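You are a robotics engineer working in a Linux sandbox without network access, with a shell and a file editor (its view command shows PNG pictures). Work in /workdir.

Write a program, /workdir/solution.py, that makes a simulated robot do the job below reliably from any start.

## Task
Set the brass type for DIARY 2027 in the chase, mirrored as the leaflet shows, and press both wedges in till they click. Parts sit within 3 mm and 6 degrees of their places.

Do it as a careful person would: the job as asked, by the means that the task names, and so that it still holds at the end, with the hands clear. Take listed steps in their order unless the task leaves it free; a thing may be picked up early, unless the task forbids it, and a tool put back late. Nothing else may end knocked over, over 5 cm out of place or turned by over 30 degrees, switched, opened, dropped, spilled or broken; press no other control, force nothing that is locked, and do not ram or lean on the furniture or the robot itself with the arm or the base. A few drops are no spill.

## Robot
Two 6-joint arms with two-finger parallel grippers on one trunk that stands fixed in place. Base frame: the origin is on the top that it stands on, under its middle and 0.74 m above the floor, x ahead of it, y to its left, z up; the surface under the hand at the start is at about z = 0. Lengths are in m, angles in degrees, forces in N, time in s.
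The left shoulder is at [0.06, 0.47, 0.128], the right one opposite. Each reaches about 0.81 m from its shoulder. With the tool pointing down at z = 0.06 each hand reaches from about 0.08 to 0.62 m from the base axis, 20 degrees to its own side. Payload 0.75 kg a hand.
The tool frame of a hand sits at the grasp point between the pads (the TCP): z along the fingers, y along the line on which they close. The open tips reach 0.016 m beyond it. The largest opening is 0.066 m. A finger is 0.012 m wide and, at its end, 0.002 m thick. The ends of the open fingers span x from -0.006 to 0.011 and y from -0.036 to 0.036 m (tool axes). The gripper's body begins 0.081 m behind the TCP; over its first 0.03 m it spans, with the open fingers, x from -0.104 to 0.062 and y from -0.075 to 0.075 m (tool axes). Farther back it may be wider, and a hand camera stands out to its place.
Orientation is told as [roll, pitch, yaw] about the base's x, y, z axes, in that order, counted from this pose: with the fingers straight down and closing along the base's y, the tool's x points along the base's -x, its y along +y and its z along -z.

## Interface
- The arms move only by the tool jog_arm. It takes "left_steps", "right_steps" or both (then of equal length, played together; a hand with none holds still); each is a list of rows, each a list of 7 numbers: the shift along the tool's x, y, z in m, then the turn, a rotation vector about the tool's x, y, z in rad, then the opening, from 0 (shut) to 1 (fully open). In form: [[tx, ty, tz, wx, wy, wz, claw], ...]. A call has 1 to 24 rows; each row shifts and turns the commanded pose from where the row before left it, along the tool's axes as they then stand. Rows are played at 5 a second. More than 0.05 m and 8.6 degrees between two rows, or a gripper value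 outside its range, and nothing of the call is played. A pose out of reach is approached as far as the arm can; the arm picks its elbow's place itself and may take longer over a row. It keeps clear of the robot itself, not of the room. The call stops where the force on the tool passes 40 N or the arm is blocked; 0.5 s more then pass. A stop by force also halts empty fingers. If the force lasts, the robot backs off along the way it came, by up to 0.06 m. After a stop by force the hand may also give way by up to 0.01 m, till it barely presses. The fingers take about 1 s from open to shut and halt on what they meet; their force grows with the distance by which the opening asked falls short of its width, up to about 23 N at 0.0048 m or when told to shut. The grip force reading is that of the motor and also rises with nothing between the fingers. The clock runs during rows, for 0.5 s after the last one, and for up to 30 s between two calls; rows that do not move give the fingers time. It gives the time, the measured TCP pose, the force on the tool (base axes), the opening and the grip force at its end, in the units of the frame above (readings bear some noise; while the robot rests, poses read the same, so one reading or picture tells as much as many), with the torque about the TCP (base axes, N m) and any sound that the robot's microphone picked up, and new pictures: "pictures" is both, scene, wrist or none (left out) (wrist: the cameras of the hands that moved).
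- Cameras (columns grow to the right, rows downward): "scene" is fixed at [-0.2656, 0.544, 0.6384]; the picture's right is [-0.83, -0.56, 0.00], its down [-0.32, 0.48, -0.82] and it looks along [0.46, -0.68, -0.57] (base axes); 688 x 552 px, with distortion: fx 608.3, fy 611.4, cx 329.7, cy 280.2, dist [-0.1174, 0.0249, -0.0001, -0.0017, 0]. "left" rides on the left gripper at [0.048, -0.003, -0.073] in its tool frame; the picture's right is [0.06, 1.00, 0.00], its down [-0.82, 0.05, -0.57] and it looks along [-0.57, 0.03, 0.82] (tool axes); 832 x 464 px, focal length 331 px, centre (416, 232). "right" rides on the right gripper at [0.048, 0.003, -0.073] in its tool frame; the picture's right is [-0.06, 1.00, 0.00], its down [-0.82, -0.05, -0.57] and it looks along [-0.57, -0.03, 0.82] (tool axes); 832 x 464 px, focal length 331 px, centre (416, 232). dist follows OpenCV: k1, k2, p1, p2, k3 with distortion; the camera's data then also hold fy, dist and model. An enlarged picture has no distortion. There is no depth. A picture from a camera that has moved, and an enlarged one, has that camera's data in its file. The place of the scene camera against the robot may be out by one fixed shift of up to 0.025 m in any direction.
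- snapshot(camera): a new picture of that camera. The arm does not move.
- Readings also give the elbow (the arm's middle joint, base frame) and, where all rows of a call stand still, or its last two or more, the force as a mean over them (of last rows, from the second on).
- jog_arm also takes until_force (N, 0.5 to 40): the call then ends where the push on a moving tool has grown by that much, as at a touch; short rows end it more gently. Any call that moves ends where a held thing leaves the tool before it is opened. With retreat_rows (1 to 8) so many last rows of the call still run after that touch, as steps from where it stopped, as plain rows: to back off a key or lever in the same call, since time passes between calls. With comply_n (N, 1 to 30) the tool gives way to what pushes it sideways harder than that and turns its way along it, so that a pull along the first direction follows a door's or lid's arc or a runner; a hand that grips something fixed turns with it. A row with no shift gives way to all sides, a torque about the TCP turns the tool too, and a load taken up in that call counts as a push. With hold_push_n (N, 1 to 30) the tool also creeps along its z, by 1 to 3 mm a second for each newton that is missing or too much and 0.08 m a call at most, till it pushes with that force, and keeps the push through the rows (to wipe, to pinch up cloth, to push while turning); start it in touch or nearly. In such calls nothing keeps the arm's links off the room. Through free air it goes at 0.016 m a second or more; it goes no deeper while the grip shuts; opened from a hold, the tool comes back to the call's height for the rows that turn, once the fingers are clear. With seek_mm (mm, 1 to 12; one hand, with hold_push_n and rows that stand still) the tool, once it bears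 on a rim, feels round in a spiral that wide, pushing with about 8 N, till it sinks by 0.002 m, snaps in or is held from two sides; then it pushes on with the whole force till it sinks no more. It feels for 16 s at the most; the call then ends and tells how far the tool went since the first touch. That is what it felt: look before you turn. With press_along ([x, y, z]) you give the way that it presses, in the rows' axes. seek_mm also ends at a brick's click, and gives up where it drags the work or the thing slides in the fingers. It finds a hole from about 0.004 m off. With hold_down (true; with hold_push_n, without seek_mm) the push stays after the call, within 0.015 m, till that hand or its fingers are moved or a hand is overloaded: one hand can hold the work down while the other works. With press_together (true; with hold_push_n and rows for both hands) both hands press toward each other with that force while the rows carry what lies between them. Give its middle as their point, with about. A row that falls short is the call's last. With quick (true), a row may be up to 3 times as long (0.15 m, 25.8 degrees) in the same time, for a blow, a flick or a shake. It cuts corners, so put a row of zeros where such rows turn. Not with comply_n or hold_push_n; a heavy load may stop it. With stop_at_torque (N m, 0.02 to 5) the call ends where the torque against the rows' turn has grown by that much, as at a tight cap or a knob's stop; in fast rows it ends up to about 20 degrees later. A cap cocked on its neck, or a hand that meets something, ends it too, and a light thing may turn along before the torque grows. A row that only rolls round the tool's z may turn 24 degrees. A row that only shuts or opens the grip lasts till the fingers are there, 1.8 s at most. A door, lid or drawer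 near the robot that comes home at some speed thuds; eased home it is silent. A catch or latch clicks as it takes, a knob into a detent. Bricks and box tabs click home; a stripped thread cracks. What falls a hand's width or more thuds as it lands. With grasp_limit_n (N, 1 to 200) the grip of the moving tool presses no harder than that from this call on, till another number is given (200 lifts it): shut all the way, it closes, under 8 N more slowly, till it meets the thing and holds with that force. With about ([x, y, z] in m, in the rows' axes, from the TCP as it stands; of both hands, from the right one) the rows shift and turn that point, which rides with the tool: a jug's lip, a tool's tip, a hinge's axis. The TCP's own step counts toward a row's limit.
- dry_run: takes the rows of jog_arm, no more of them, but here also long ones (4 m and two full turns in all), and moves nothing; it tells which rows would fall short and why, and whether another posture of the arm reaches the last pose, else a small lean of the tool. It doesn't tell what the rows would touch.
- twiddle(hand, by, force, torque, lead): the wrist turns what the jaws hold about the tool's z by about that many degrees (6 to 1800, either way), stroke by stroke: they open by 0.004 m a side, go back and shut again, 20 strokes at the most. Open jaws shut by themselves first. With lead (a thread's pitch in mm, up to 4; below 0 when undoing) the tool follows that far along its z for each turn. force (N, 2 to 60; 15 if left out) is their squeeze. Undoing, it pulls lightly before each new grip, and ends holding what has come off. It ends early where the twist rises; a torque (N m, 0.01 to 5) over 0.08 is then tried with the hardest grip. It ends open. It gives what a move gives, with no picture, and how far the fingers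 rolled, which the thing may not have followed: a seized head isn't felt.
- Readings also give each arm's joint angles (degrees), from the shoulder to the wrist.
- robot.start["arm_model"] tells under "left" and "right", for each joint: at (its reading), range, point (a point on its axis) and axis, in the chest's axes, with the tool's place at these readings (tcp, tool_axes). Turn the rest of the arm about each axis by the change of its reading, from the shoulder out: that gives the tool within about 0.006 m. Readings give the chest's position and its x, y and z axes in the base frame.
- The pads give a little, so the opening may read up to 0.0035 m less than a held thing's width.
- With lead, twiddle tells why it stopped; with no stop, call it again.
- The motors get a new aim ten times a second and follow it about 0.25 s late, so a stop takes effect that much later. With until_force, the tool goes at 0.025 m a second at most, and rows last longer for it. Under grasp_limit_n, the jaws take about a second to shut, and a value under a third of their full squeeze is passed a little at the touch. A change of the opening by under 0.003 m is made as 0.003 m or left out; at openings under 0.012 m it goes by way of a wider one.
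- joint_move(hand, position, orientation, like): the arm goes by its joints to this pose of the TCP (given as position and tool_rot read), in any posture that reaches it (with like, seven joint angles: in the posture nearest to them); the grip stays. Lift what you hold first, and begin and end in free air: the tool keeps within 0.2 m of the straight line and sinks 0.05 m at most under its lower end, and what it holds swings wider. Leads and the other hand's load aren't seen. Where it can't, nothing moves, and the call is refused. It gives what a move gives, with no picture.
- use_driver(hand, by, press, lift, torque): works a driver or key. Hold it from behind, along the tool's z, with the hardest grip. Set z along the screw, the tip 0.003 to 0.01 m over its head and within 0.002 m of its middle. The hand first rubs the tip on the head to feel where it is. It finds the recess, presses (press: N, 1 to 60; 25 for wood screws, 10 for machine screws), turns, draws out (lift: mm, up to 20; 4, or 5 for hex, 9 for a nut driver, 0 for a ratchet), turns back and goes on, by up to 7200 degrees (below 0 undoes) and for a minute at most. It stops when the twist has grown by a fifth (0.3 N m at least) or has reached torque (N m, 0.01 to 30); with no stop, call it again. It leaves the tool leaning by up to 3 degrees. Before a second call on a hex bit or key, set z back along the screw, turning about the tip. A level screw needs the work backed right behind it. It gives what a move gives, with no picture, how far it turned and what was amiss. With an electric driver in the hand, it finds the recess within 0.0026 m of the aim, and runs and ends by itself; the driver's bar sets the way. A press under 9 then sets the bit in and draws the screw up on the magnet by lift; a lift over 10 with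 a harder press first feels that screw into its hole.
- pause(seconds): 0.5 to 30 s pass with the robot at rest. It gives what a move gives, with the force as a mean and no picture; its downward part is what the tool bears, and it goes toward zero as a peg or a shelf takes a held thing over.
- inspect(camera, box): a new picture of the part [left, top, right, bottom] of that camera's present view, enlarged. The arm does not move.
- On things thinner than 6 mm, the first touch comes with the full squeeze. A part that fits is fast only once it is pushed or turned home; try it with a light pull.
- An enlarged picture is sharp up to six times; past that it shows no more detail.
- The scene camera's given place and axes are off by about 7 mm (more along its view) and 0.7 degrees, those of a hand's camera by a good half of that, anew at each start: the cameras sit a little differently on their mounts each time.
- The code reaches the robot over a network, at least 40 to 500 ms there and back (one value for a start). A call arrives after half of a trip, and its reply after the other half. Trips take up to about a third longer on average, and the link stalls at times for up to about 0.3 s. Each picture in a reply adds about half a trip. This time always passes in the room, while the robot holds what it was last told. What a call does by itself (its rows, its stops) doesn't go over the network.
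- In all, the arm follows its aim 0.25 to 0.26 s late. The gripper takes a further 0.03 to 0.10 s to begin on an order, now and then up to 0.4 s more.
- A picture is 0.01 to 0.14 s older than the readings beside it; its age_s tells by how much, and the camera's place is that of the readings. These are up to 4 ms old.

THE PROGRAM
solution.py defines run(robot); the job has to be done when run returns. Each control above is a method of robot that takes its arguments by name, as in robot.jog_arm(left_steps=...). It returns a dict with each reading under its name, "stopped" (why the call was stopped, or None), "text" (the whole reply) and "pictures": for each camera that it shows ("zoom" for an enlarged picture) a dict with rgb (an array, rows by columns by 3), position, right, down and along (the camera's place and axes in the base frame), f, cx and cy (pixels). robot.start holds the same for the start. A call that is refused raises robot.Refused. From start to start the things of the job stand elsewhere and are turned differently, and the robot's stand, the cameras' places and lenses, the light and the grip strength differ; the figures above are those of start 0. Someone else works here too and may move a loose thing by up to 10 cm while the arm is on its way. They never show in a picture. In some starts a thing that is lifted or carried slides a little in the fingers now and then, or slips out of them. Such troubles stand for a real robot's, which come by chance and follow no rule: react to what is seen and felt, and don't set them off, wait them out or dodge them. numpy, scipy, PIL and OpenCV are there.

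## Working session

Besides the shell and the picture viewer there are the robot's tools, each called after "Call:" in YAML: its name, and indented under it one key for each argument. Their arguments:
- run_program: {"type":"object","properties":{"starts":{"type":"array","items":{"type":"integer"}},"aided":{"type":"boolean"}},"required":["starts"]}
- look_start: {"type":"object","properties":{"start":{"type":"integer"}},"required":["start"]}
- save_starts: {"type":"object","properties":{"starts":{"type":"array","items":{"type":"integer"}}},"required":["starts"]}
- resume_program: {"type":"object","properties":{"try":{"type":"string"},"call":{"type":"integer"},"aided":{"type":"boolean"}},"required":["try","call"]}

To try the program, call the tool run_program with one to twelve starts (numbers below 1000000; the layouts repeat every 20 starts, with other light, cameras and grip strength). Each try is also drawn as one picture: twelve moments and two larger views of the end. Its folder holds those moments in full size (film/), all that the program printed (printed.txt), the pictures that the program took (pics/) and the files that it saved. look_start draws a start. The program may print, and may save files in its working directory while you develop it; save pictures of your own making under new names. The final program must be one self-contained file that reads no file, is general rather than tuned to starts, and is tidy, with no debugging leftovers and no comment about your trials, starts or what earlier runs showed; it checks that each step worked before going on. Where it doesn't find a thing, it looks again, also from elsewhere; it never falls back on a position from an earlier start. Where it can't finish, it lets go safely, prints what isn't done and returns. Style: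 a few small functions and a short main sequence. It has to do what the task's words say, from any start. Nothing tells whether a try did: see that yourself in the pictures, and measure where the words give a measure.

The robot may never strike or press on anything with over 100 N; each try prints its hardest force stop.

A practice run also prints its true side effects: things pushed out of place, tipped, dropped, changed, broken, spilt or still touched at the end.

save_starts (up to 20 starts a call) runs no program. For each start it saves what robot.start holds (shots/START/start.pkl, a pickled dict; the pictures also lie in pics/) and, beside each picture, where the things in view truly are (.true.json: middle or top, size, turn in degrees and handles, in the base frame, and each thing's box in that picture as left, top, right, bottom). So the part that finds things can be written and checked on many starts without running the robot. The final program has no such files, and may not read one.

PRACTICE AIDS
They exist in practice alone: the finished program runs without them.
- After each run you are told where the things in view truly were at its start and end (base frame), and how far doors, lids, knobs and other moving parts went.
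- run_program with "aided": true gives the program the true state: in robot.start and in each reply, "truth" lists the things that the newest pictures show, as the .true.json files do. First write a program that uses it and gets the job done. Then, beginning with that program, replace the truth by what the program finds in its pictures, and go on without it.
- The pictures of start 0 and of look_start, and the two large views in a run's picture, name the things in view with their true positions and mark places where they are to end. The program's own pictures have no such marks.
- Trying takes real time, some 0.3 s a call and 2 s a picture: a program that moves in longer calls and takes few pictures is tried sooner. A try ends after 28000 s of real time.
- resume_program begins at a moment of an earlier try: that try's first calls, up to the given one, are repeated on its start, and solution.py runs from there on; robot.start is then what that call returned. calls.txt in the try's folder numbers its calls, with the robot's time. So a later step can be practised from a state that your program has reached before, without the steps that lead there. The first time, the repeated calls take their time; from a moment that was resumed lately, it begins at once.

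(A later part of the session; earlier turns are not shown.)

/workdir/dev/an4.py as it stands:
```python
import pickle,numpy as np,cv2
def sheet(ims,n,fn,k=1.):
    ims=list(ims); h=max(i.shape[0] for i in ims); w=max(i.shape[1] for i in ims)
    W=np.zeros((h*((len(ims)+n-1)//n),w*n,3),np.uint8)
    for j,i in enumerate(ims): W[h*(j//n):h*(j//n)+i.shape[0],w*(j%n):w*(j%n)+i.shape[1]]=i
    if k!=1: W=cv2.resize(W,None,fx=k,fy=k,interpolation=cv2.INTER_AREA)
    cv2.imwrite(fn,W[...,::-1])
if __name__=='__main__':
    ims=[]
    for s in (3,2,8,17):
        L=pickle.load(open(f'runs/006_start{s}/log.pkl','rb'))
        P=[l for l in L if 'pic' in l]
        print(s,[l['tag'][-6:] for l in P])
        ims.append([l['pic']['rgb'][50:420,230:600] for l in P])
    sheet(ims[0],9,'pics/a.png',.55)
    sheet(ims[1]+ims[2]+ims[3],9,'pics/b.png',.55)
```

View /workdir/pics/a.png

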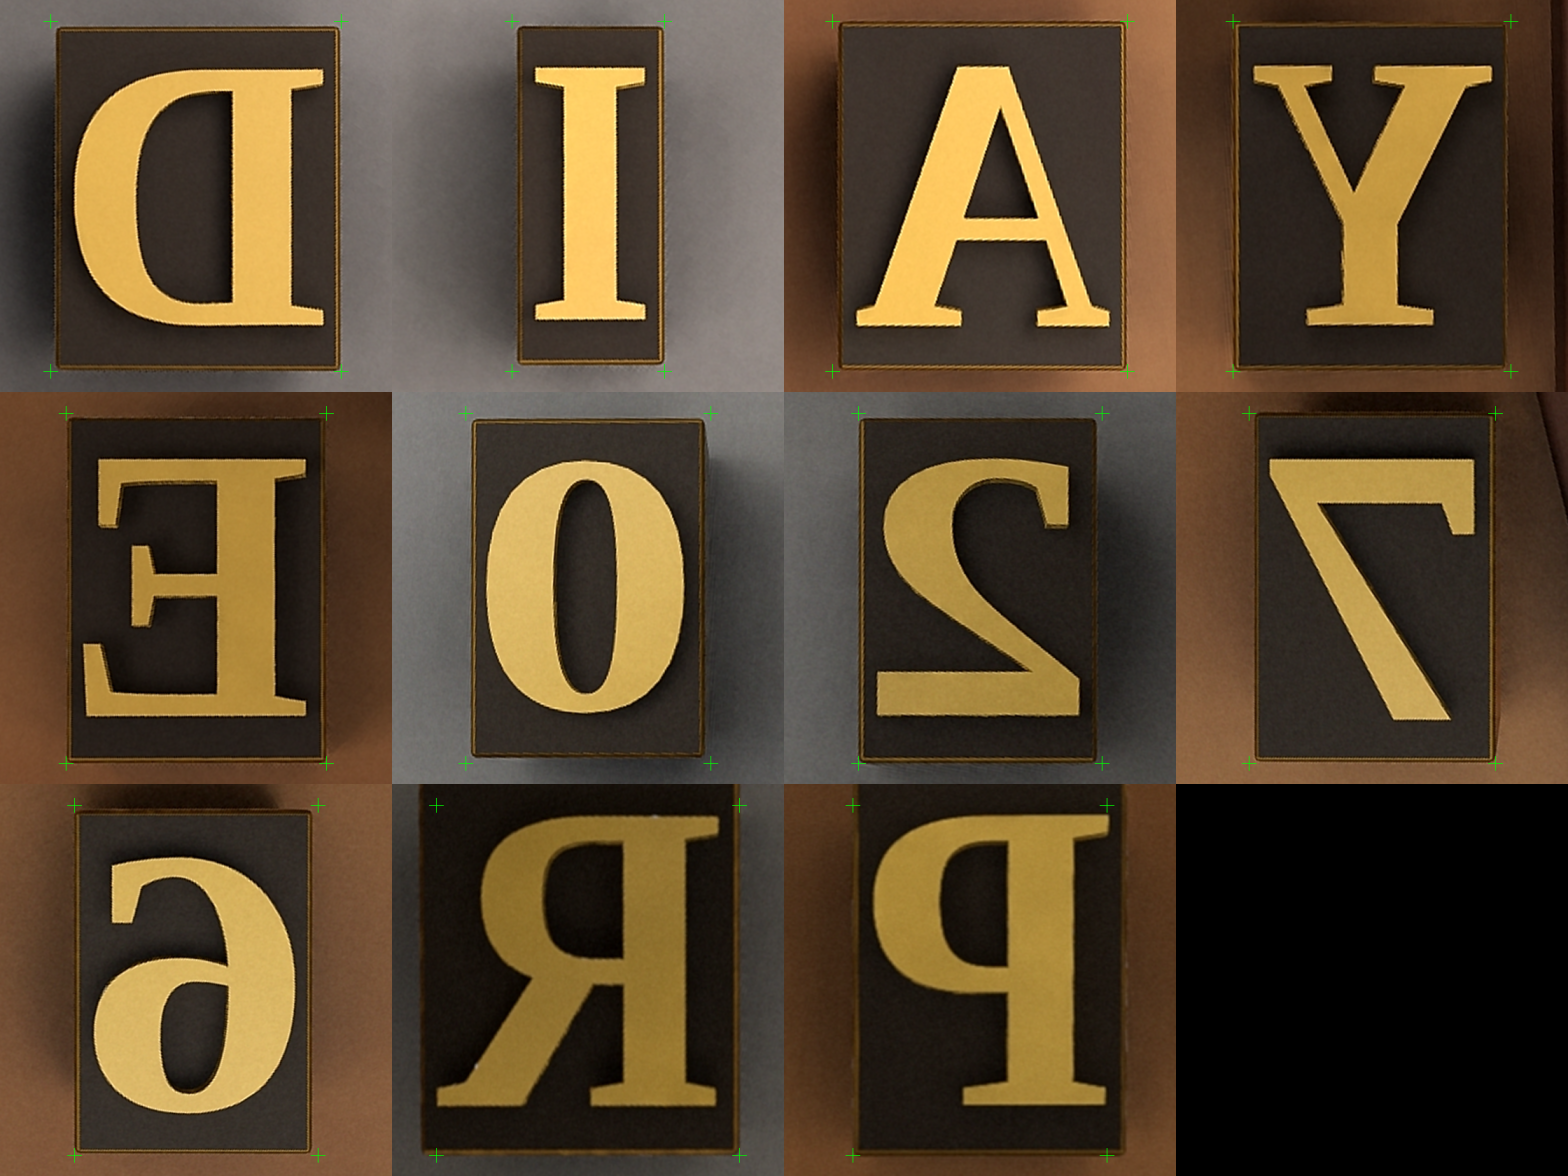

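```bash
cd /workdir && ls . parts dev runs && cat parts/*.py && cat dev/load.py dev/kin0.py lay.py
```

```text
.:
dev
lay.py
parts
pics
runs
shots
solution.py
start0

dev:
an1.py
an2.py
an3.py
an4.py
an5.py
an6.py
an7.py
an8.py
base0.py
base1.py
chasefits.pkl
chasefits2.pkl
glyphims.pkl
kin0.py
load.py
plot.py
vis0.py

parts:
00_head.py
10_geometry.py
20_shapes.py
30_fit.py

runs:
002_start1
003_start3
004_start3
005_start3
006_start17
006_start2
006_start3
006_start8
"""Sets DIARY 2027 in the chase and locks both lines with their wedges."""
import itertools
import re
from types import SimpleNamespace

import cv2
import numpy as np
from numpy.linalg import norm
from scipy.spatial import ConvexHull
from scipy.spatial.transform import Rotation


# ---------------------------------------------------------------- geometry

MM = 1e-3
DEG = np.pi / 180
X, Y, Z = np.eye(3)


def pose(rotation=np.eye(3), position=(0, 0, 0)):
    matrix = np.eye(4)
    matrix[:3, :3] = rotation
    matrix[:3, 3] = position
    return matrix


def rotation_of(vector):
    return cv2.Rodrigues(np.asarray(vector, float))[0]


def vector_of(matrix):
    return Rotation.from_matrix(matrix[:3, :3]).as_rotvec()


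def shift(x=0.0, y=0.0, z=0.0):
    return pose(position=(x, y, z))


def turn(axis, angle):
    return pose(rotation_of(axis * angle))


def inverse(matrix):
    return pose(matrix[:3, :3].T, -matrix[:3, :3].T @ matrix[:3, 3])


def apply(matrix, points):
    return np.asarray(points) @ matrix[:3, :3].T + matrix[:3, 3]


def nudge(matrix, step):
    """Shifts a pose by step[:3] and turns it about its own origin by step[3:]."""
    return pose(rotation_of(step[3:]) @ matrix[:3, :3], matrix[:3, 3] + step[:3])


def step_between(a, b):
    return np.r_[b[:3, 3] - a[:3, 3], vector_of(b @ inverse(a))]


def gap_between(a, b):
    step = step_between(a, b)
    return norm(step[:3]), norm(step[3:])


def unit(vectors):
    return vectors / np.maximum(norm(vectors, axis=-1, keepdims=True), 1e-12)


def corners(low, high):
    return np.array(list(itertools.product(*zip(low, high))))


# ---------------------------------------------------------------- shapes

ANY = np.zeros(3)
DARKER = np.array([-0.4, -0.4, -0.2])
LESS_RED = np.array([-1.0, 1.0, 0.0])


def edge_rows(a, b, left, right, outline, crease, length, weight=1.0):
    """Cuts an edge into short pieces.

    Seen from outside, the face with the normal `left` lies to the left of a -> b. `outline` and
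    `crease` say how the colour changes on leaving that face, when one face or both are in view.
    """
    a, b = np.asarray(a, float), np.asarray(b, float)
    count = max(1, round(norm(b - a) / length))
    along = (b - a) / count
    return [np.r_[a + along * (k + 0.5), along, left, right, outline, crease, weight * min(1, norm(along) / length)]
            for k in range(count)]


def ring(points):
    return zip(points, np.roll(points, -1, 0))


def rectangle(x0, x1, y0, y1, z):
    return np.array([[x0, y0, z], [x1, y0, z], [x1, y1, z], [x0, y1, z]])


def flat_edges(points, contrast, length, weight=1.0):
    return [row for a, b in ring(points) for row in edge_rows(a, b, Z, Z, contrast, contrast, length, weight)]


def chase_shape():
    """The top of the chase: two end bars, three long bars and the HEAD label."""
    bevel = 0.45
    bars = [(-70.5, -54.5, -48, 48), (54.5, 70.5, -48, 48),
            (-54.5, 54.5, -48, -36), (-54.5, 54.5, -10, 10), (-54.5, 54.5, 36, 48)]
    rows = flat_edges(rectangle(-30, 30, 37, 47, 20.1) * MM, LESS_RED, 5 * MM)
    for x0, x1, y0, y1 in bars:
        rows += flat_edges(rectangle(x0 + bevel, x1 - bevel, y0 + bevel, y1 - bevel, 20) * MM, DARKER, 7 * MM)
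    return SimpleNamespace(edges=np.array(rows), faint=0.02, slack=0.2 * MM)


# ---------------------------------------------------------------- fitting shapes to pictures

class View:
    """A hand camera's picture, with that camera's pose in the base frame."""

    def __init__(self, picture, camera):
        self.rgb, self.f, self.camera = picture["rgb"], picture["f"], camera
        self.centre = np.array([picture["cx"], picture["cy"]]) - 0.5
        self.smooth = cv2.GaussianBlur(self.rgb.astype(np.float32), (0, 0), 0.7)
        self.log = np.log(self.smooth + 20)
        self.free = np.ones(self.rgb.shape[:2], np.uint8)

    def pixel(self, points):
        """Pixels of points that are given in the camera's frame."""
        return points[..., :2] / np.maximum(points[..., 2:], 1e-4) * self.f + self.centre

    def on_plane(self, pixels, height):
        flat = (np.asarray(pixels, float) - self.centre) / self.f
        rays = np.concatenate([flat, np.ones_like(flat[..., :1])], -1) @ self.camera[:3, :3].T
        eye = self.camera[:3, 3]
        return eye + rays * (height - eye[2]) / np.minimum(rays[..., 2:], -1e-3)

    def hide(self, points):
        outline = cv2.convexHull(self.pixel(points).astype(np.int32))
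        cv2.fillConvexPoly(self.free, outline, 0)


def sample(image, pixels, mode=cv2.INTER_LINEAR):
    grid = pixels.reshape(len(pixels), -1, 2).astype(np.float32)
    return cv2.remap(image, grid, None, mode).reshape(pixels.shape[:-1] + image.shape[2:])


def behind(points, box):
    """Tells which points of the camera's frame lie behind a box (pose, low, high)."""
    to_box = inverse(box[0])
    eye = to_box[:3, 3]
    rays = apply(to_box, points) - eye + 1e-12
    crossings = np.array([(box[1] - eye) / rays, (box[2] - eye) / rays])
    enter, leave = crossings.min(0).max(1), crossings.max(0).min(1)
    return (enter < leave) & (enter < 1) & (leave > 0)


def visible_edges(view, edges, place, boxes):
    """Gives the middles, picture tangents, expected contrasts and weights of the edges in view."""
    middle, along, left, right, outline, crease = edges[:, :18].reshape(-1, 6, 3).transpose(1, 0, 2)
    sight = unit(inverse(place)[:3, 3] - middle)
    sees_left, sees_right = (left * sight).sum(1) > 0.03, (right * sight).sum(1) > 0.03
    contrast = np.where((sees_left & sees_right)[:, None], crease, outline * np.where(sees_left, 1, -1)[:, None])
    points = apply(place, middle)
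    tangent = view.pixel(apply(place, middle + along / 2)) - view.pixel(apply(place, middle - along / 2))
    keep = (sees_left | sees_right) & (points[:, 2] > 0.02) & (norm(tangent, axis=1) > 0.4)
    keep &= sample(view.free, view.pixel(points), cv2.INTER_NEAREST) > 0
    for box in boxes:
        keep &= ~behind(points, box)
    return points[keep], tangent[keep], contrast[keep], edges[keep, 18]


def edge_peaks(view, pixels, tangent, normal, contrast, reach, faint):
    """Looks across each edge for the steps in the picture that could be it."""
    pitch = max(0.5, reach / 30)
    across = np.arange(-int(reach / pitch) - 3, int(reach / pitch) + 4) * pitch
    grid = (pixels[:, None, None] + across[:, None, None] * normal[:, None, None]
            + np.linspace(-0.42, 0.42, 7)[:, None] * tangent[:, None, None])
    slope = np.gradient(sample(view.log, grid).mean(2), pitch, axis=1)
    slope -= 0.7 * cv2.blur(slope, (int(12 / pitch) | 1, 1))
    energy = cv2.GaussianBlur((slope ** 2).mean(2), (int(4 / pitch) | 1, 1), 1 / pitch)
    signed = np.maximum((slope * contrast[:, None]).sum(2), 0)
    response = np.where(contrast.any(1)[:, None], signed, np.sqrt(energy))
    clear = cv2.erode(sample(view.free, grid, cv2.INTER_NEAREST).min(2), np.ones((1, 7), np.uint8))
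    before, here, after = response[:, :-2], response[:, 1:-1], response[:, 2:]
    strength = here / (here + faint) * ((here > before) & (here >= after)) * clear[:, 1:-1]
    offset = across[1:-1] + pitch * 0.5 * (before - after) / np.minimum(before - 2 * here + after, -1e-9)
    best = np.argsort(-strength, axis=1)[:, :5]
    return np.take_along_axis(offset, best, 1), np.take_along_axis(strength, best, 1) ** 2


def consensus(offset, strength, weight, jacobian, prior, pull, reach, floor, tries):
    """Finds, from many starts, the step of the pose that puts most edges on a peak."""
    rng = np.random.default_rng(0)
    spread = np.linalg.inv(prior + jacobian.T @ jacobian / len(jacobian) / (0.35 * reach) ** 2 * 3)
    steps = rng.multivariate_normal(np.zeros(6), spread, tries, method="cholesky")
    steps[0] = 0
    outer = (jacobian[:, :, None] * jacobian[:, None]).reshape(-1, 36)
    for width in np.geomspace(max(0.3 * reach, floor), floor, 7).tolist() + [floor] * 2:
        miss = offset - (steps @ jacobian.T)[..., None]
        fit = strength / (1 + (miss / width) ** 2) ** 2
        pick = fit.argmax(2)
        trust = fit.max(2) * weight / width ** 2
        aim = offset[np.arange(len(offset)), pick]
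        information = (trust @ outer).reshape(-1, 6, 6) + prior
        steps = np.linalg.solve(information, ((trust * aim) @ jacobian + prior @ pull)[..., None])[..., 0]
    support = (fit.max(2) * weight).sum(1)
    best = np.argmax(support - 0.5 * np.einsum("mi,ij,mj->m", steps - pull, prior, steps - pull))
    return steps[best], support[best], information[best]


def fit_shape(view, shape, guess, reach=3 * MM, spread=(10 * MM, 6 * DEG), boxes=(), tries=24):
    """Refines the pose of a shape in the camera's frame until its edges lie on those in the picture."""
    prior = np.diag(1 / np.repeat(spread, 3) ** 2) if np.size(spread) == 2 else spread
    found = SimpleNamespace(pose=guess, score=0.0, seen=0.0, information=prior)
    for reach in (reach, max(reach / 3, 0.8 * MM), 0.6 * MM):
        points, tangent, contrast, weight = visible_edges(view, shape.edges, found.pose, boxes)
        if len(points) < 8:
            found.score = 0.0
            break
        normal = unit(tangent[:, ::-1] * [-1, 1])
        scale = view.f / points[:, 2].mean()
        pixels = max(reach * scale, 3.0)
        offset, strength = edge_peaks(view, view.pixel(points), tangent, normal, contrast, pixels, shape.faint)
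        slope = np.c_[normal, -(normal * points[:, :2]).sum(1) / points[:, 2]] * view.f / points[:, 2:]
        jacobian = np.c_[slope, np.cross(points - found.pose[:3, 3], slope)]
        step, support, found.information = consensus(
            offset, strength, weight, jacobian, prior, step_between(found.pose, guess),
            pixels, max(1.0, shape.slack * scale), tries)
        found.pose, found.score, found.seen = nudge(found.pose, step), support / weight.sum(), weight.sum()
        tries = max(1, tries // 4)
    return found
import glob,pickle,sys,time
for f in sorted(glob.glob('/workdir/parts/*.py')):
    exec(compile(open(f).read(),f,'exec'))
sys.path.insert(0,'/workdir/dev')
from an4 import sheet
np.set_printoptions(suppress=True,linewidth=200)
def camread(p):
    u,_,vt=np.linalg.svd(np.c_[p['right'],p['down'],p['along']]); return pose(u@vt,p['position'])
def overlay(v,shape,T,im=None,col=(0,255,0),k=2,boxes=()):
    if im is None: im=cv2.resize(v.rgb,None,fx=k,fy=k,interpolation=cv2.INTER_CUBIC)
    P,t,c,w=visible_edges(v,shape.edges,T,boxes)
    a=(v.pixel(P)-.3*t+.5)*k-.5; b=(v.pixel(P)+.3*t+.5)*k-.5
    for p,q in zip(a,b): cv2.line(im,tuple(np.int32(p*16).tolist()),tuple(np.int32(q*16).tolist()),col,1,cv2.LINE_AA,4)
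    return im
import numpy as np
from scipy.spatial.transform import Rotation as Rot
def rz(a): c,s=np.cos(a),np.sin(a); return np.array([[c,-s,0],[s,c,0],[0,0,1]])
def ry(a): c,s=np.cos(a),np.sin(a); return np.array([[c,0,s],[0,1,0],[-s,0,c]])
L1,B,L2,L3=np.hypot(.3,.06),np.arctan2(.06,.3),.3,.2
def fk(q,sh,L=(L1,B,L2,L3)):
    R1=rz(q[0]); R3=R1@ry(q[1]+q[2]); R=R3@rz(q[3])@ry(q[4])@rz(q[5])
    T=np.eye(4); T[:3,:3]=R; T[:3,3]=sh+(R1@ry(q[1]+L[1]))[:,2]*L[0]+R3[:,2]*L[2]+R[:,2]*L[3]; return T
def ik(T,sh,L=(L1,B,L2,L3)):
    w=T[:3,3]-L[3]*T[:3,2]-sh; d=np.linalg.norm(w); h=np.arctan2(w[1],w[0])
    e=np.arccos((d*d-L[0]**2-L[2]**2)/(2*L[0]*L[2]))
    u=np.arctan2(np.hypot(*w[:2]),w[2])-np.arctan2(L[2]*np.sin(e),L[0]+L[2]*np.cos(e))
    M=(rz(h)@ry(u+e)).T@T[:3,:3]
    return np.array([h,u-L[1],e+L[1],np.arctan2(M[1,2],M[0,2]),np.arccos(M[2,2]),np.arctan2(M[2,1],-M[2,0])])
def qread(r,h):
    q=np.radians(np.delete(r[h+'_joint angles'],2)); s=-1 if h=='left' else 1
    return q*[s,1,1,s,1,s]
SH={'left':np.array([.06,.47,.128]),'right':np.array([.06,-.47,.128])}
import json,pickle,glob
import numpy as np
def truth(s):
    th={}
    for c in ['scene','left','right']:
        for t in json.load(open(f'shots/{s}/pics/000_{c}.true.json'))['things']:
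            th[(t['name'],tuple(t['centre']))]=t
    return list(th.values())
if __name__=='__main__':
  for s in range(20):
    st=pickle.load(open(f'shots/{s}/start.pkl','rb'))
    print('---',s,st['left_position'],st['right_position'],st['pictures']['scene']['position'],st['pictures']['scene']['f'],st['pictures']['left']['f'],st['arm_model']['left']['point'][1],st['arm_model']['right']['point'][1],st['chest position'])
    print('; '.join(f"{t['name'].replace('type ','').replace('letter ','').replace('figure ','')} {t['centre']} {t['yaw']:.0f}"+(f" t{t['tilt']}" if t['tilt'] else '') for t in sorted(truth(s),key=lambda t:t['name'])))
```

```bash
cd /workdir && cat dev/base1.py solution.py dev/an6.py dev/an8.py
```

```text
LIM=np.radians([[-170,170],[-100,68],[14,170],[-170,170],[8,122],[-170,170]])
def okq(q): return bool(np.all(np.isfinite(q)) and np.all(q>LIM[:,0]) and np.all(q<LIM[:,1]))
def camT(p): return pose(np.c_[p['right'],p['down'],p['along']],p['position'])
class J(A):
    def __init__(s,robot,h):
        A.__init__(s,robot,h); s.X=np.linalg.inv(s.cmd)@camT(robot.start['pictures'][h]); s.sh=SH[h]
    def goq(s,T,tag='',still=2):
        q0,q1=ik(s.cmd,s.sh),ik(T,s.sh)
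        n=max(1,int(np.ceil(np.max(np.abs(q1-q0)/np.radians([3,3,3,4,4,5])))))
        while True:
            Ts=[s.cmd]+[fk(q0+(q1-q0)*(i+1)/n,s.sh) for i in range(n)]
            rows=[]
            for a,b in zip(Ts,Ts[1:]):
                D=np.linalg.inv(a)@b; rows.append([*D[:3,3],*Rot.from_matrix(D[:3,:3]).as_rotvec(),s.g])
            rr=np.array(rows)
            if np.linalg.norm(rr[:,:3],axis=1).max()<.045 and np.linalg.norm(rr[:,3:6],axis=1).max()<.14: break
            n+=1
        rows=rr.tolist()+[[0,0,0,0,0,0,s.g]]*still
        while rows:
            s.r=s.robot.jog_arm(**{s.h+'_steps':rows[:24]}); rows=rows[24:]
            if s.r['stopped']: print('STOP',s.r['stopped'])
        s.cmd=T.copy()
        LOG.append(dict(tag=tag,h=s.h,cmd=T.copy(),r={k:v for k,v in s.r.items() if k!='pictures'}))
        print(tag,np.round(np.degrees(q1),1),np.round(np.degrees(qread(s.r,s.h)-q1),2))
    def look(s,P,d,yaw,pitch,roll=0,row=95):
        R=Rot.from_euler('z',yaw,degrees=True).as_matrix()@rpy([roll,pitch,0])
        v=np.array([0,(row-232)/330.8,1]); v=v/np.linalg.norm(v)*d
        return pose(R,np.array(P)-R@(s.X[:3,:3]@v+s.X[:3,3]))
import numpy as np, pickle, cv2
from scipy.spatial.transform import Rotation as Rot
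R0=np.diag([-1.,1,-1])
def pose(R,p):
    T=np.eye(4); T[:3,:3]=R; T[:3,3]=p; return T
def rpy(r): return Rot.from_euler('xyz',r,degrees=True).as_matrix()@R0
def tool(r,h): return pose(rpy(r[h+'_tool_rot']),r[h+'_position'])
LOG=[]
class A:
    def __init__(s,robot,h):
        s.robot=robot; s.h=h; s.cmd=tool(robot.start,h); s.g=1.; s.r=robot.start
    def rows(s,T,step=.03,ang=6,n=None):
        D=np.linalg.inv(s.cmd)@T
        w=Rot.from_matrix(D[:3,:3]).as_rotvec()
        n=n or max(1,int(np.ceil(max(np.linalg.norm(D[:3,3])/step,np.degrees(np.linalg.norm(w))/ang))))
        return [[*(Rot.from_rotvec(-w*i/n).apply(D[:3,3]/n)),*(w/n),s.g] for i in range(n)]
    def go(s,T,tag='',still=0,n=None,**k):
        rows=s.rows(T,n=n)+[[0,0,0,0,0,0,s.g]]*still
        rows=[[float(x) for x in r] for r in rows]
        while rows:
            s.r=s.robot.jog_arm(**{s.h+'_steps':rows[:24]},**k); rows=rows[24:]
        s.cmd=T.copy()
        LOG.append(dict(tag=tag,h=s.h,cmd=T.copy(),r={k:v for k,v in s.r.items() if k!='pictures'}))
        M=tool(s.r,s.h)
        print(tag,'cmd',np.round(T[:3,3]*1e3,1),'err',np.round((M[:3,3]-T[:3,3])*1e3,1),np.round(np.degrees(Rot.from_matrix(M[:3,:3]@T[:3,:3].T).as_rotvec()),1),s.r[s.h+'_joint angles'],s.r[s.h+'_force'],s.r['stopped'])
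        return s.r
    def pic(s,box=None,tag=''):
        r=s.robot.inspect(camera=s.h,box=box) if box else s.robot.snapshot(camera=s.h)
        p=list(r['pictures'].values())[0]
        LOG.append(dict(tag=tag,h=s.h,pic=p,cmd=s.cmd.copy(),r={k:v for k,v in s.r.items() if k!='pictures'},truth=r.get('truth')))
        return p
def save(): pickle.dump(LOG,open('log.pkl','wb'))
import numpy as np
from scipy.spatial.transform import Rotation as Rot
def rz(a): c,s=np.cos(a),np.sin(a); return np.array([[c,-s,0],[s,c,0],[0,0,1]])
def ry(a): c,s=np.cos(a),np.sin(a); return np.array([[c,0,s],[0,1,0],[-s,0,c]])
L1,B,L2,L3=np.hypot(.3,.06),np.arctan2(.06,.3),.3,.2
def fk(q,sh,L=(L1,B,L2,L3)):
    R1=rz(q[0]); R3=R1@ry(q[1]+q[2]); R=R3@rz(q[3])@ry(q[4])@rz(q[5])
    T=np.eye(4); T[:3,:3]=R; T[:3,3]=sh+(R1@ry(q[1]+L[1]))[:,2]*L[0]+R3[:,2]*L[2]+R[:,2]*L[3]; return T
def ik(T,sh,L=(L1,B,L2,L3)):
    w=T[:3,3]-L[3]*T[:3,2]-sh; d=np.linalg.norm(w); h=np.arctan2(w[1],w[0])
    e=np.arccos((d*d-L[0]**2-L[2]**2)/(2*L[0]*L[2]))
    u=np.arctan2(np.hypot(*w[:2]),w[2])-np.arctan2(L[2]*np.sin(e),L[0]+L[2]*np.cos(e))
    M=(rz(h)@ry(u+e)).T@T[:3,:3]
    return np.array([h,u-L[1],e+L[1],np.arctan2(M[1,2],M[0,2]),np.arccos(M[2,2]),np.arctan2(M[2,1],-M[2,0])])
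def qread(r,h):
    q=np.radians(np.delete(r[h+'_joint angles'],2)); s=-1 if h=='left' else 1
    return q*[s,1,1,s,1,s]
SH={'left':np.array([.06,.47,.128]),'right':np.array([.06,-.47,.128])}
LIM=np.radians([[-170,170],[-100,68],[14,170],[-170,170],[8,122],[-170,170]])
def okq(q): return bool(np.all(np.isfinite(q)) and np.all(q>LIM[:,0]) and np.all(q<LIM[:,1]))
def camT(p): return pose(np.c_[p['right'],p['down'],p['along']],p['position'])
class J(A):
    def __init__(s,robot,h):
        A.__init__(s,robot,h); s.X=np.linalg.inv(s.cmd)@camT(robot.start['pictures'][h]); s.sh=SH[h]
    def goq(s,T,tag='',still=2):
        q0,q1=ik(s.cmd,s.sh),ik(T,s.sh)
        n=max(1,int(np.ceil(np.max(np.abs(q1-q0)/np.radians([3,3,3,4,4,5])))))
        while True:
            Ts=[s.cmd]+[fk(q0+(q1-q0)*(i+1)/n,s.sh) for i in range(n)]
            rows=[]
            for a,b in zip(Ts,Ts[1:]):
                D=np.linalg.inv(a)@b; rows.append([*D[:3,3],*Rot.from_matrix(D[:3,:3]).as_rotvec(),s.g])
            rr=np.array(rows)
            if np.linalg.norm(rr[:,:3],axis=1).max()<.045 and np.linalg.norm(rr[:,3:6],axis=1).max()<.14: break
            n+=1
        rows=rr.tolist()+[[0,0,0,0,0,0,s.g]]*still
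        while rows:
            s.r=s.robot.jog_arm(**{s.h+'_steps':rows[:24]}); rows=rows[24:]
            if s.r['stopped']: print('STOP',s.r['stopped'])
        s.cmd=T.copy()
        LOG.append(dict(tag=tag,h=s.h,cmd=T.copy(),r={k:v for k,v in s.r.items() if k!='pictures'}))
        print(tag,np.round(np.degrees(q1),1),np.round(np.degrees(qread(s.r,s.h)-q1),2))
    def look(s,P,d,yaw,pitch,roll=0,row=95):
        R=Rot.from_euler('z',yaw,degrees=True).as_matrix()@rpy([roll,pitch,0])
        v=np.array([0,(row-232)/330.8,1]); v=v/np.linalg.norm(v)*d
        return pose(R,np.array(P)-R@(s.X[:3,:3]@v+s.X[:3,3]))
def jm(a,T,tag=''):
    q=ik(T,a.sh); s=-1 if a.h=='left' else 1
    like=np.insert(np.degrees(q*[s,1,1,s,1,s]),2,0)
    e=Rot.from_matrix(T[:3,:3]@R0).as_euler('xyz',degrees=True)
    try: a.r=a.robot.joint_move(hand=a.h,position=T[:3,3].tolist(),orientation=e.tolist(),like=like.tolist())
    except a.robot.Refused as x: print('refused',x); return False
    a.cmd=T.copy()
    print(tag,a.r['time_s'],np.round(np.degrees(q),1),np.round(np.degrees(qread(a.r,a.h)-q),2),a.r['stopped'])
    LOG.append(dict(tag='jm',h=a.h,cmd=T.copy(),r={k:v for k,v in a.r.items() if k!='pictures'}))
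    return True
def run(robot):
    np.seterr(all='ignore')
    rng=np.random.default_rng(0)
    arms={h:J(robot,h) for h in SH}
    park={'left':pose(rpy([0,0,0]),[.33,.45,.2]),'right':pose(rpy([0,0,0]),[.33,-.45,.2])}
    th=[t for t in robot.start['truth'] if 'galley' not in t['name'] and t['name'] not in('leaflet','type chase')]
    ch=[t for t in robot.start['truth'] if t['name']=='type chase'][0]
    if abs(ch['yaw']+75)>1: th=[t for t in th if t['tilt'] or t['name'] in('blank quad','type letter p','type letter r')]
    for h in SH: jm(arms[h],park[h],'park')
    for h in SH:
        a=arms[h]
        for t in th:
            C=np.array(t['centre'])
            if (C[1]>0)!=(h=='left'): continue
            for pitch in (17,-5,-5):
                for k in range(200):
                    T=a.look(C,.14,rng.uniform(-180,180),pitch,0)
                    if okq(ik(T,a.sh)) and (T[:3,3]-.1*T[:3,2]-.1*T[:3,0])[0]<.52 and np.hypot(*(T[:3,3]-.12*T[:3,2]-.05*T[:3,0])[:2])>.15: break
                else: continue
                U=a.cmd.copy(); U[2,3]=max(U[2,3],.12); a.go(U,'up')
                U=T.copy(); U[2,3]=.12
                if not okq(ik(U,a.sh)) or not jm(a,U,t['name']): continue
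                a.go(T,'down',still=2)
                a.pic([416-138,95-77,416+139,95+78],tag=t['name']); LOG[-1]['thing']=t
        U=a.cmd.copy(); U[2,3]=max(U[2,3],.12); a.go(U,'up')
        jm(a,park[h],'park')
    save()
exec(open('/workdir/dev/load.py').read())
from kin0 import fk,ik,SH,qread,rz,ry
from base0 import tool
from scipy.optimize import least_squares
O=pickle.load(open('dev/chasefits.pkl','rb'))
LL=(np.hypot(.3,.06),np.arctan2(.06,.3),.3,.1997)
C=shift(.236,.064)@turn(Z,-75*DEG)
U=np.repeat([1e3,1/DEG],3)
for h in SH:
    D=[o for o in O if o['h']==h]
    Xs=[inverse(tool(o['r'],h))@o['cam'] for o in D]
    Xr=nudge(Xs[0],np.mean([step_between(Xs[0],x) for x in Xs],0))
    print(h,np.round(Xr,4).tolist(),np.round(np.std([step_between(Xr,x) for x in Xs],0)*U,2))
    Q=[ik(o['cam']@inverse(Xr),SH[h],LL) for o in D]
    print('q diff',np.round(np.mean([q-qread(o['r'],h) for q,o in zip(Q,D)],0)/DEG,2))
    def model(p,q):
        g=np.array([0,np.sin(q[1]+.2)*.6+.4*np.sin(q[1]+q[2]),np.sin(q[1]+q[2]),0,0,0])
        return fk(q+p[:6]+p[12:18]*g,SH[h],LL)@nudge(Xr,p[6:12])
    for name,sg in (('offsets',np.r_[[3*DEG]*6,[.004]*3,[.4*DEG]*3,[1e-9]*6,1e-3,1e-3,.5*DEG]),('flex',np.r_[[3*DEG]*6,[.004]*3,[.4*DEG]*3,[2*DEG]*6,1e-3,1e-3,.5*DEG])):
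        def res(z):
            p=z*sg; Cc=nudge(C,np.array([p[18],p[19],0,0,0,p[20]]))
            return np.array([step_between(inverse(model(p,q))@Cc,o['T'])*U for q,o in zip(Q,D)])
        r=least_squares(lambda z:np.r_[(res(z)/[.5,.5,.5,.4,.4,.2]).ravel(),z],np.zeros(21),loss='soft_l1')
        p=r.x*sg; R=res(r.x)
        print(name,np.round(p[:6]/DEG,2),np.round(p[6:12]*U,2),np.round(p[13:15]/DEG,2),np.round(1.48*np.median(np.abs(R),0),2),np.round(np.abs(R).max(0),1))
    for q,o in zip(Q,D): o['Tm']=inverse(model(p,q))@nudge(C,np.array([p[18],p[19],0,0,0,p[20]]))
pickle.dump(O,open('dev/chasefits2.pkl','wb'))
exec(open('/workdir/dev/load.py').read())
from scipy.optimize import least_squares
G={s:[l for l in pickle.load(open(f'runs/006_start{s}/log.pkl','rb')) if 'pic' in l] for s in (3,2,8,17)}
sel={'D':(3,0),'I':(3,3),'A':(3,6),'Y':(3,9),'E':(3,18),'0':(3,23),'2':(3,26),'7':(3,29),'6':(3,35),'R':(2,0),'P':(2,9)}
ims=[]; OUT={}
for n,(s,i) in sel.items():
    l=G[s][i]; t=l['thing']; v=View(l['pic'],camread(l['pic'])); w=t['size'][0]/MM; z0=t['foot_top_z'][0]
    r=v.smooth; gold=(r[...,1]-r[...,2]>60)&(r[...,1]>.72*r[...,0])
    nn,lab,st,ce=cv2.connectedComponentsWithStats(gold.astype(np.uint8))
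    k=1+np.argmin(norm(ce[1:]-[416,232],axis=1)+1e4*(st[1:,4]<1500))
    W=v.on_plane(np.argwhere(lab==k)[:,::-1],z0+.023); R=turn(Z,t['yaw']*DEG); q=W@R[:3,:3]; c=R[:3,:3]@((q.min(0)+q.max(0))/2)
    T=inverse(v.camera)@shift(c[0],c[1],z0)@R
    best=None
    for ww in np.arange(w-.6,w+.61,.1):
        S=SimpleNamespace(edges=np.array(flat_edges(rectangle(-ww/2+.4,ww/2-.4,-12.1,12.1,21.4)*MM,-DARKER,2*MM)),faint=.03,slack=.05*MM)
        F=fit_shape(v,S,T,2.5*MM,spread=(5*MM,2*DEG),tries=40)
        if best is None or F.score>best[0].score: best=(F,ww)
    F,ww=best
    g=np.arange(-14,14,.05)+.025; xx,yy=np.meshgrid(g,-g)
    im=sample(v.rgb,v.pixel(apply(F.pose,np.dstack([xx,yy,xx*0+23])*MM)),cv2.INTER_CUBIC)
    OUT[n]=im.copy()
    print(n,w,round(ww,1),round(F.score,2),np.round(step_between(T,F.pose)*np.repeat([1e3,1/DEG],3),1))
    im=sample(v.rgb,v.pixel(apply(F.pose,np.dstack([xx,yy,xx*0+21.4])*MM)),cv2.INTER_CUBIC)
    for x in (-ww/2,ww/2):
        for y in (-12.5,12.5): cv2.drawMarker(im,(int(280+x*20),int(280-y*20)),(0,255,0),0,20,1)
    ims.append(im)
pickle.dump(OUT,open('dev/glyphims.pkl','wb'))
sheet(ims,4,'pics/a.png',.7)
```

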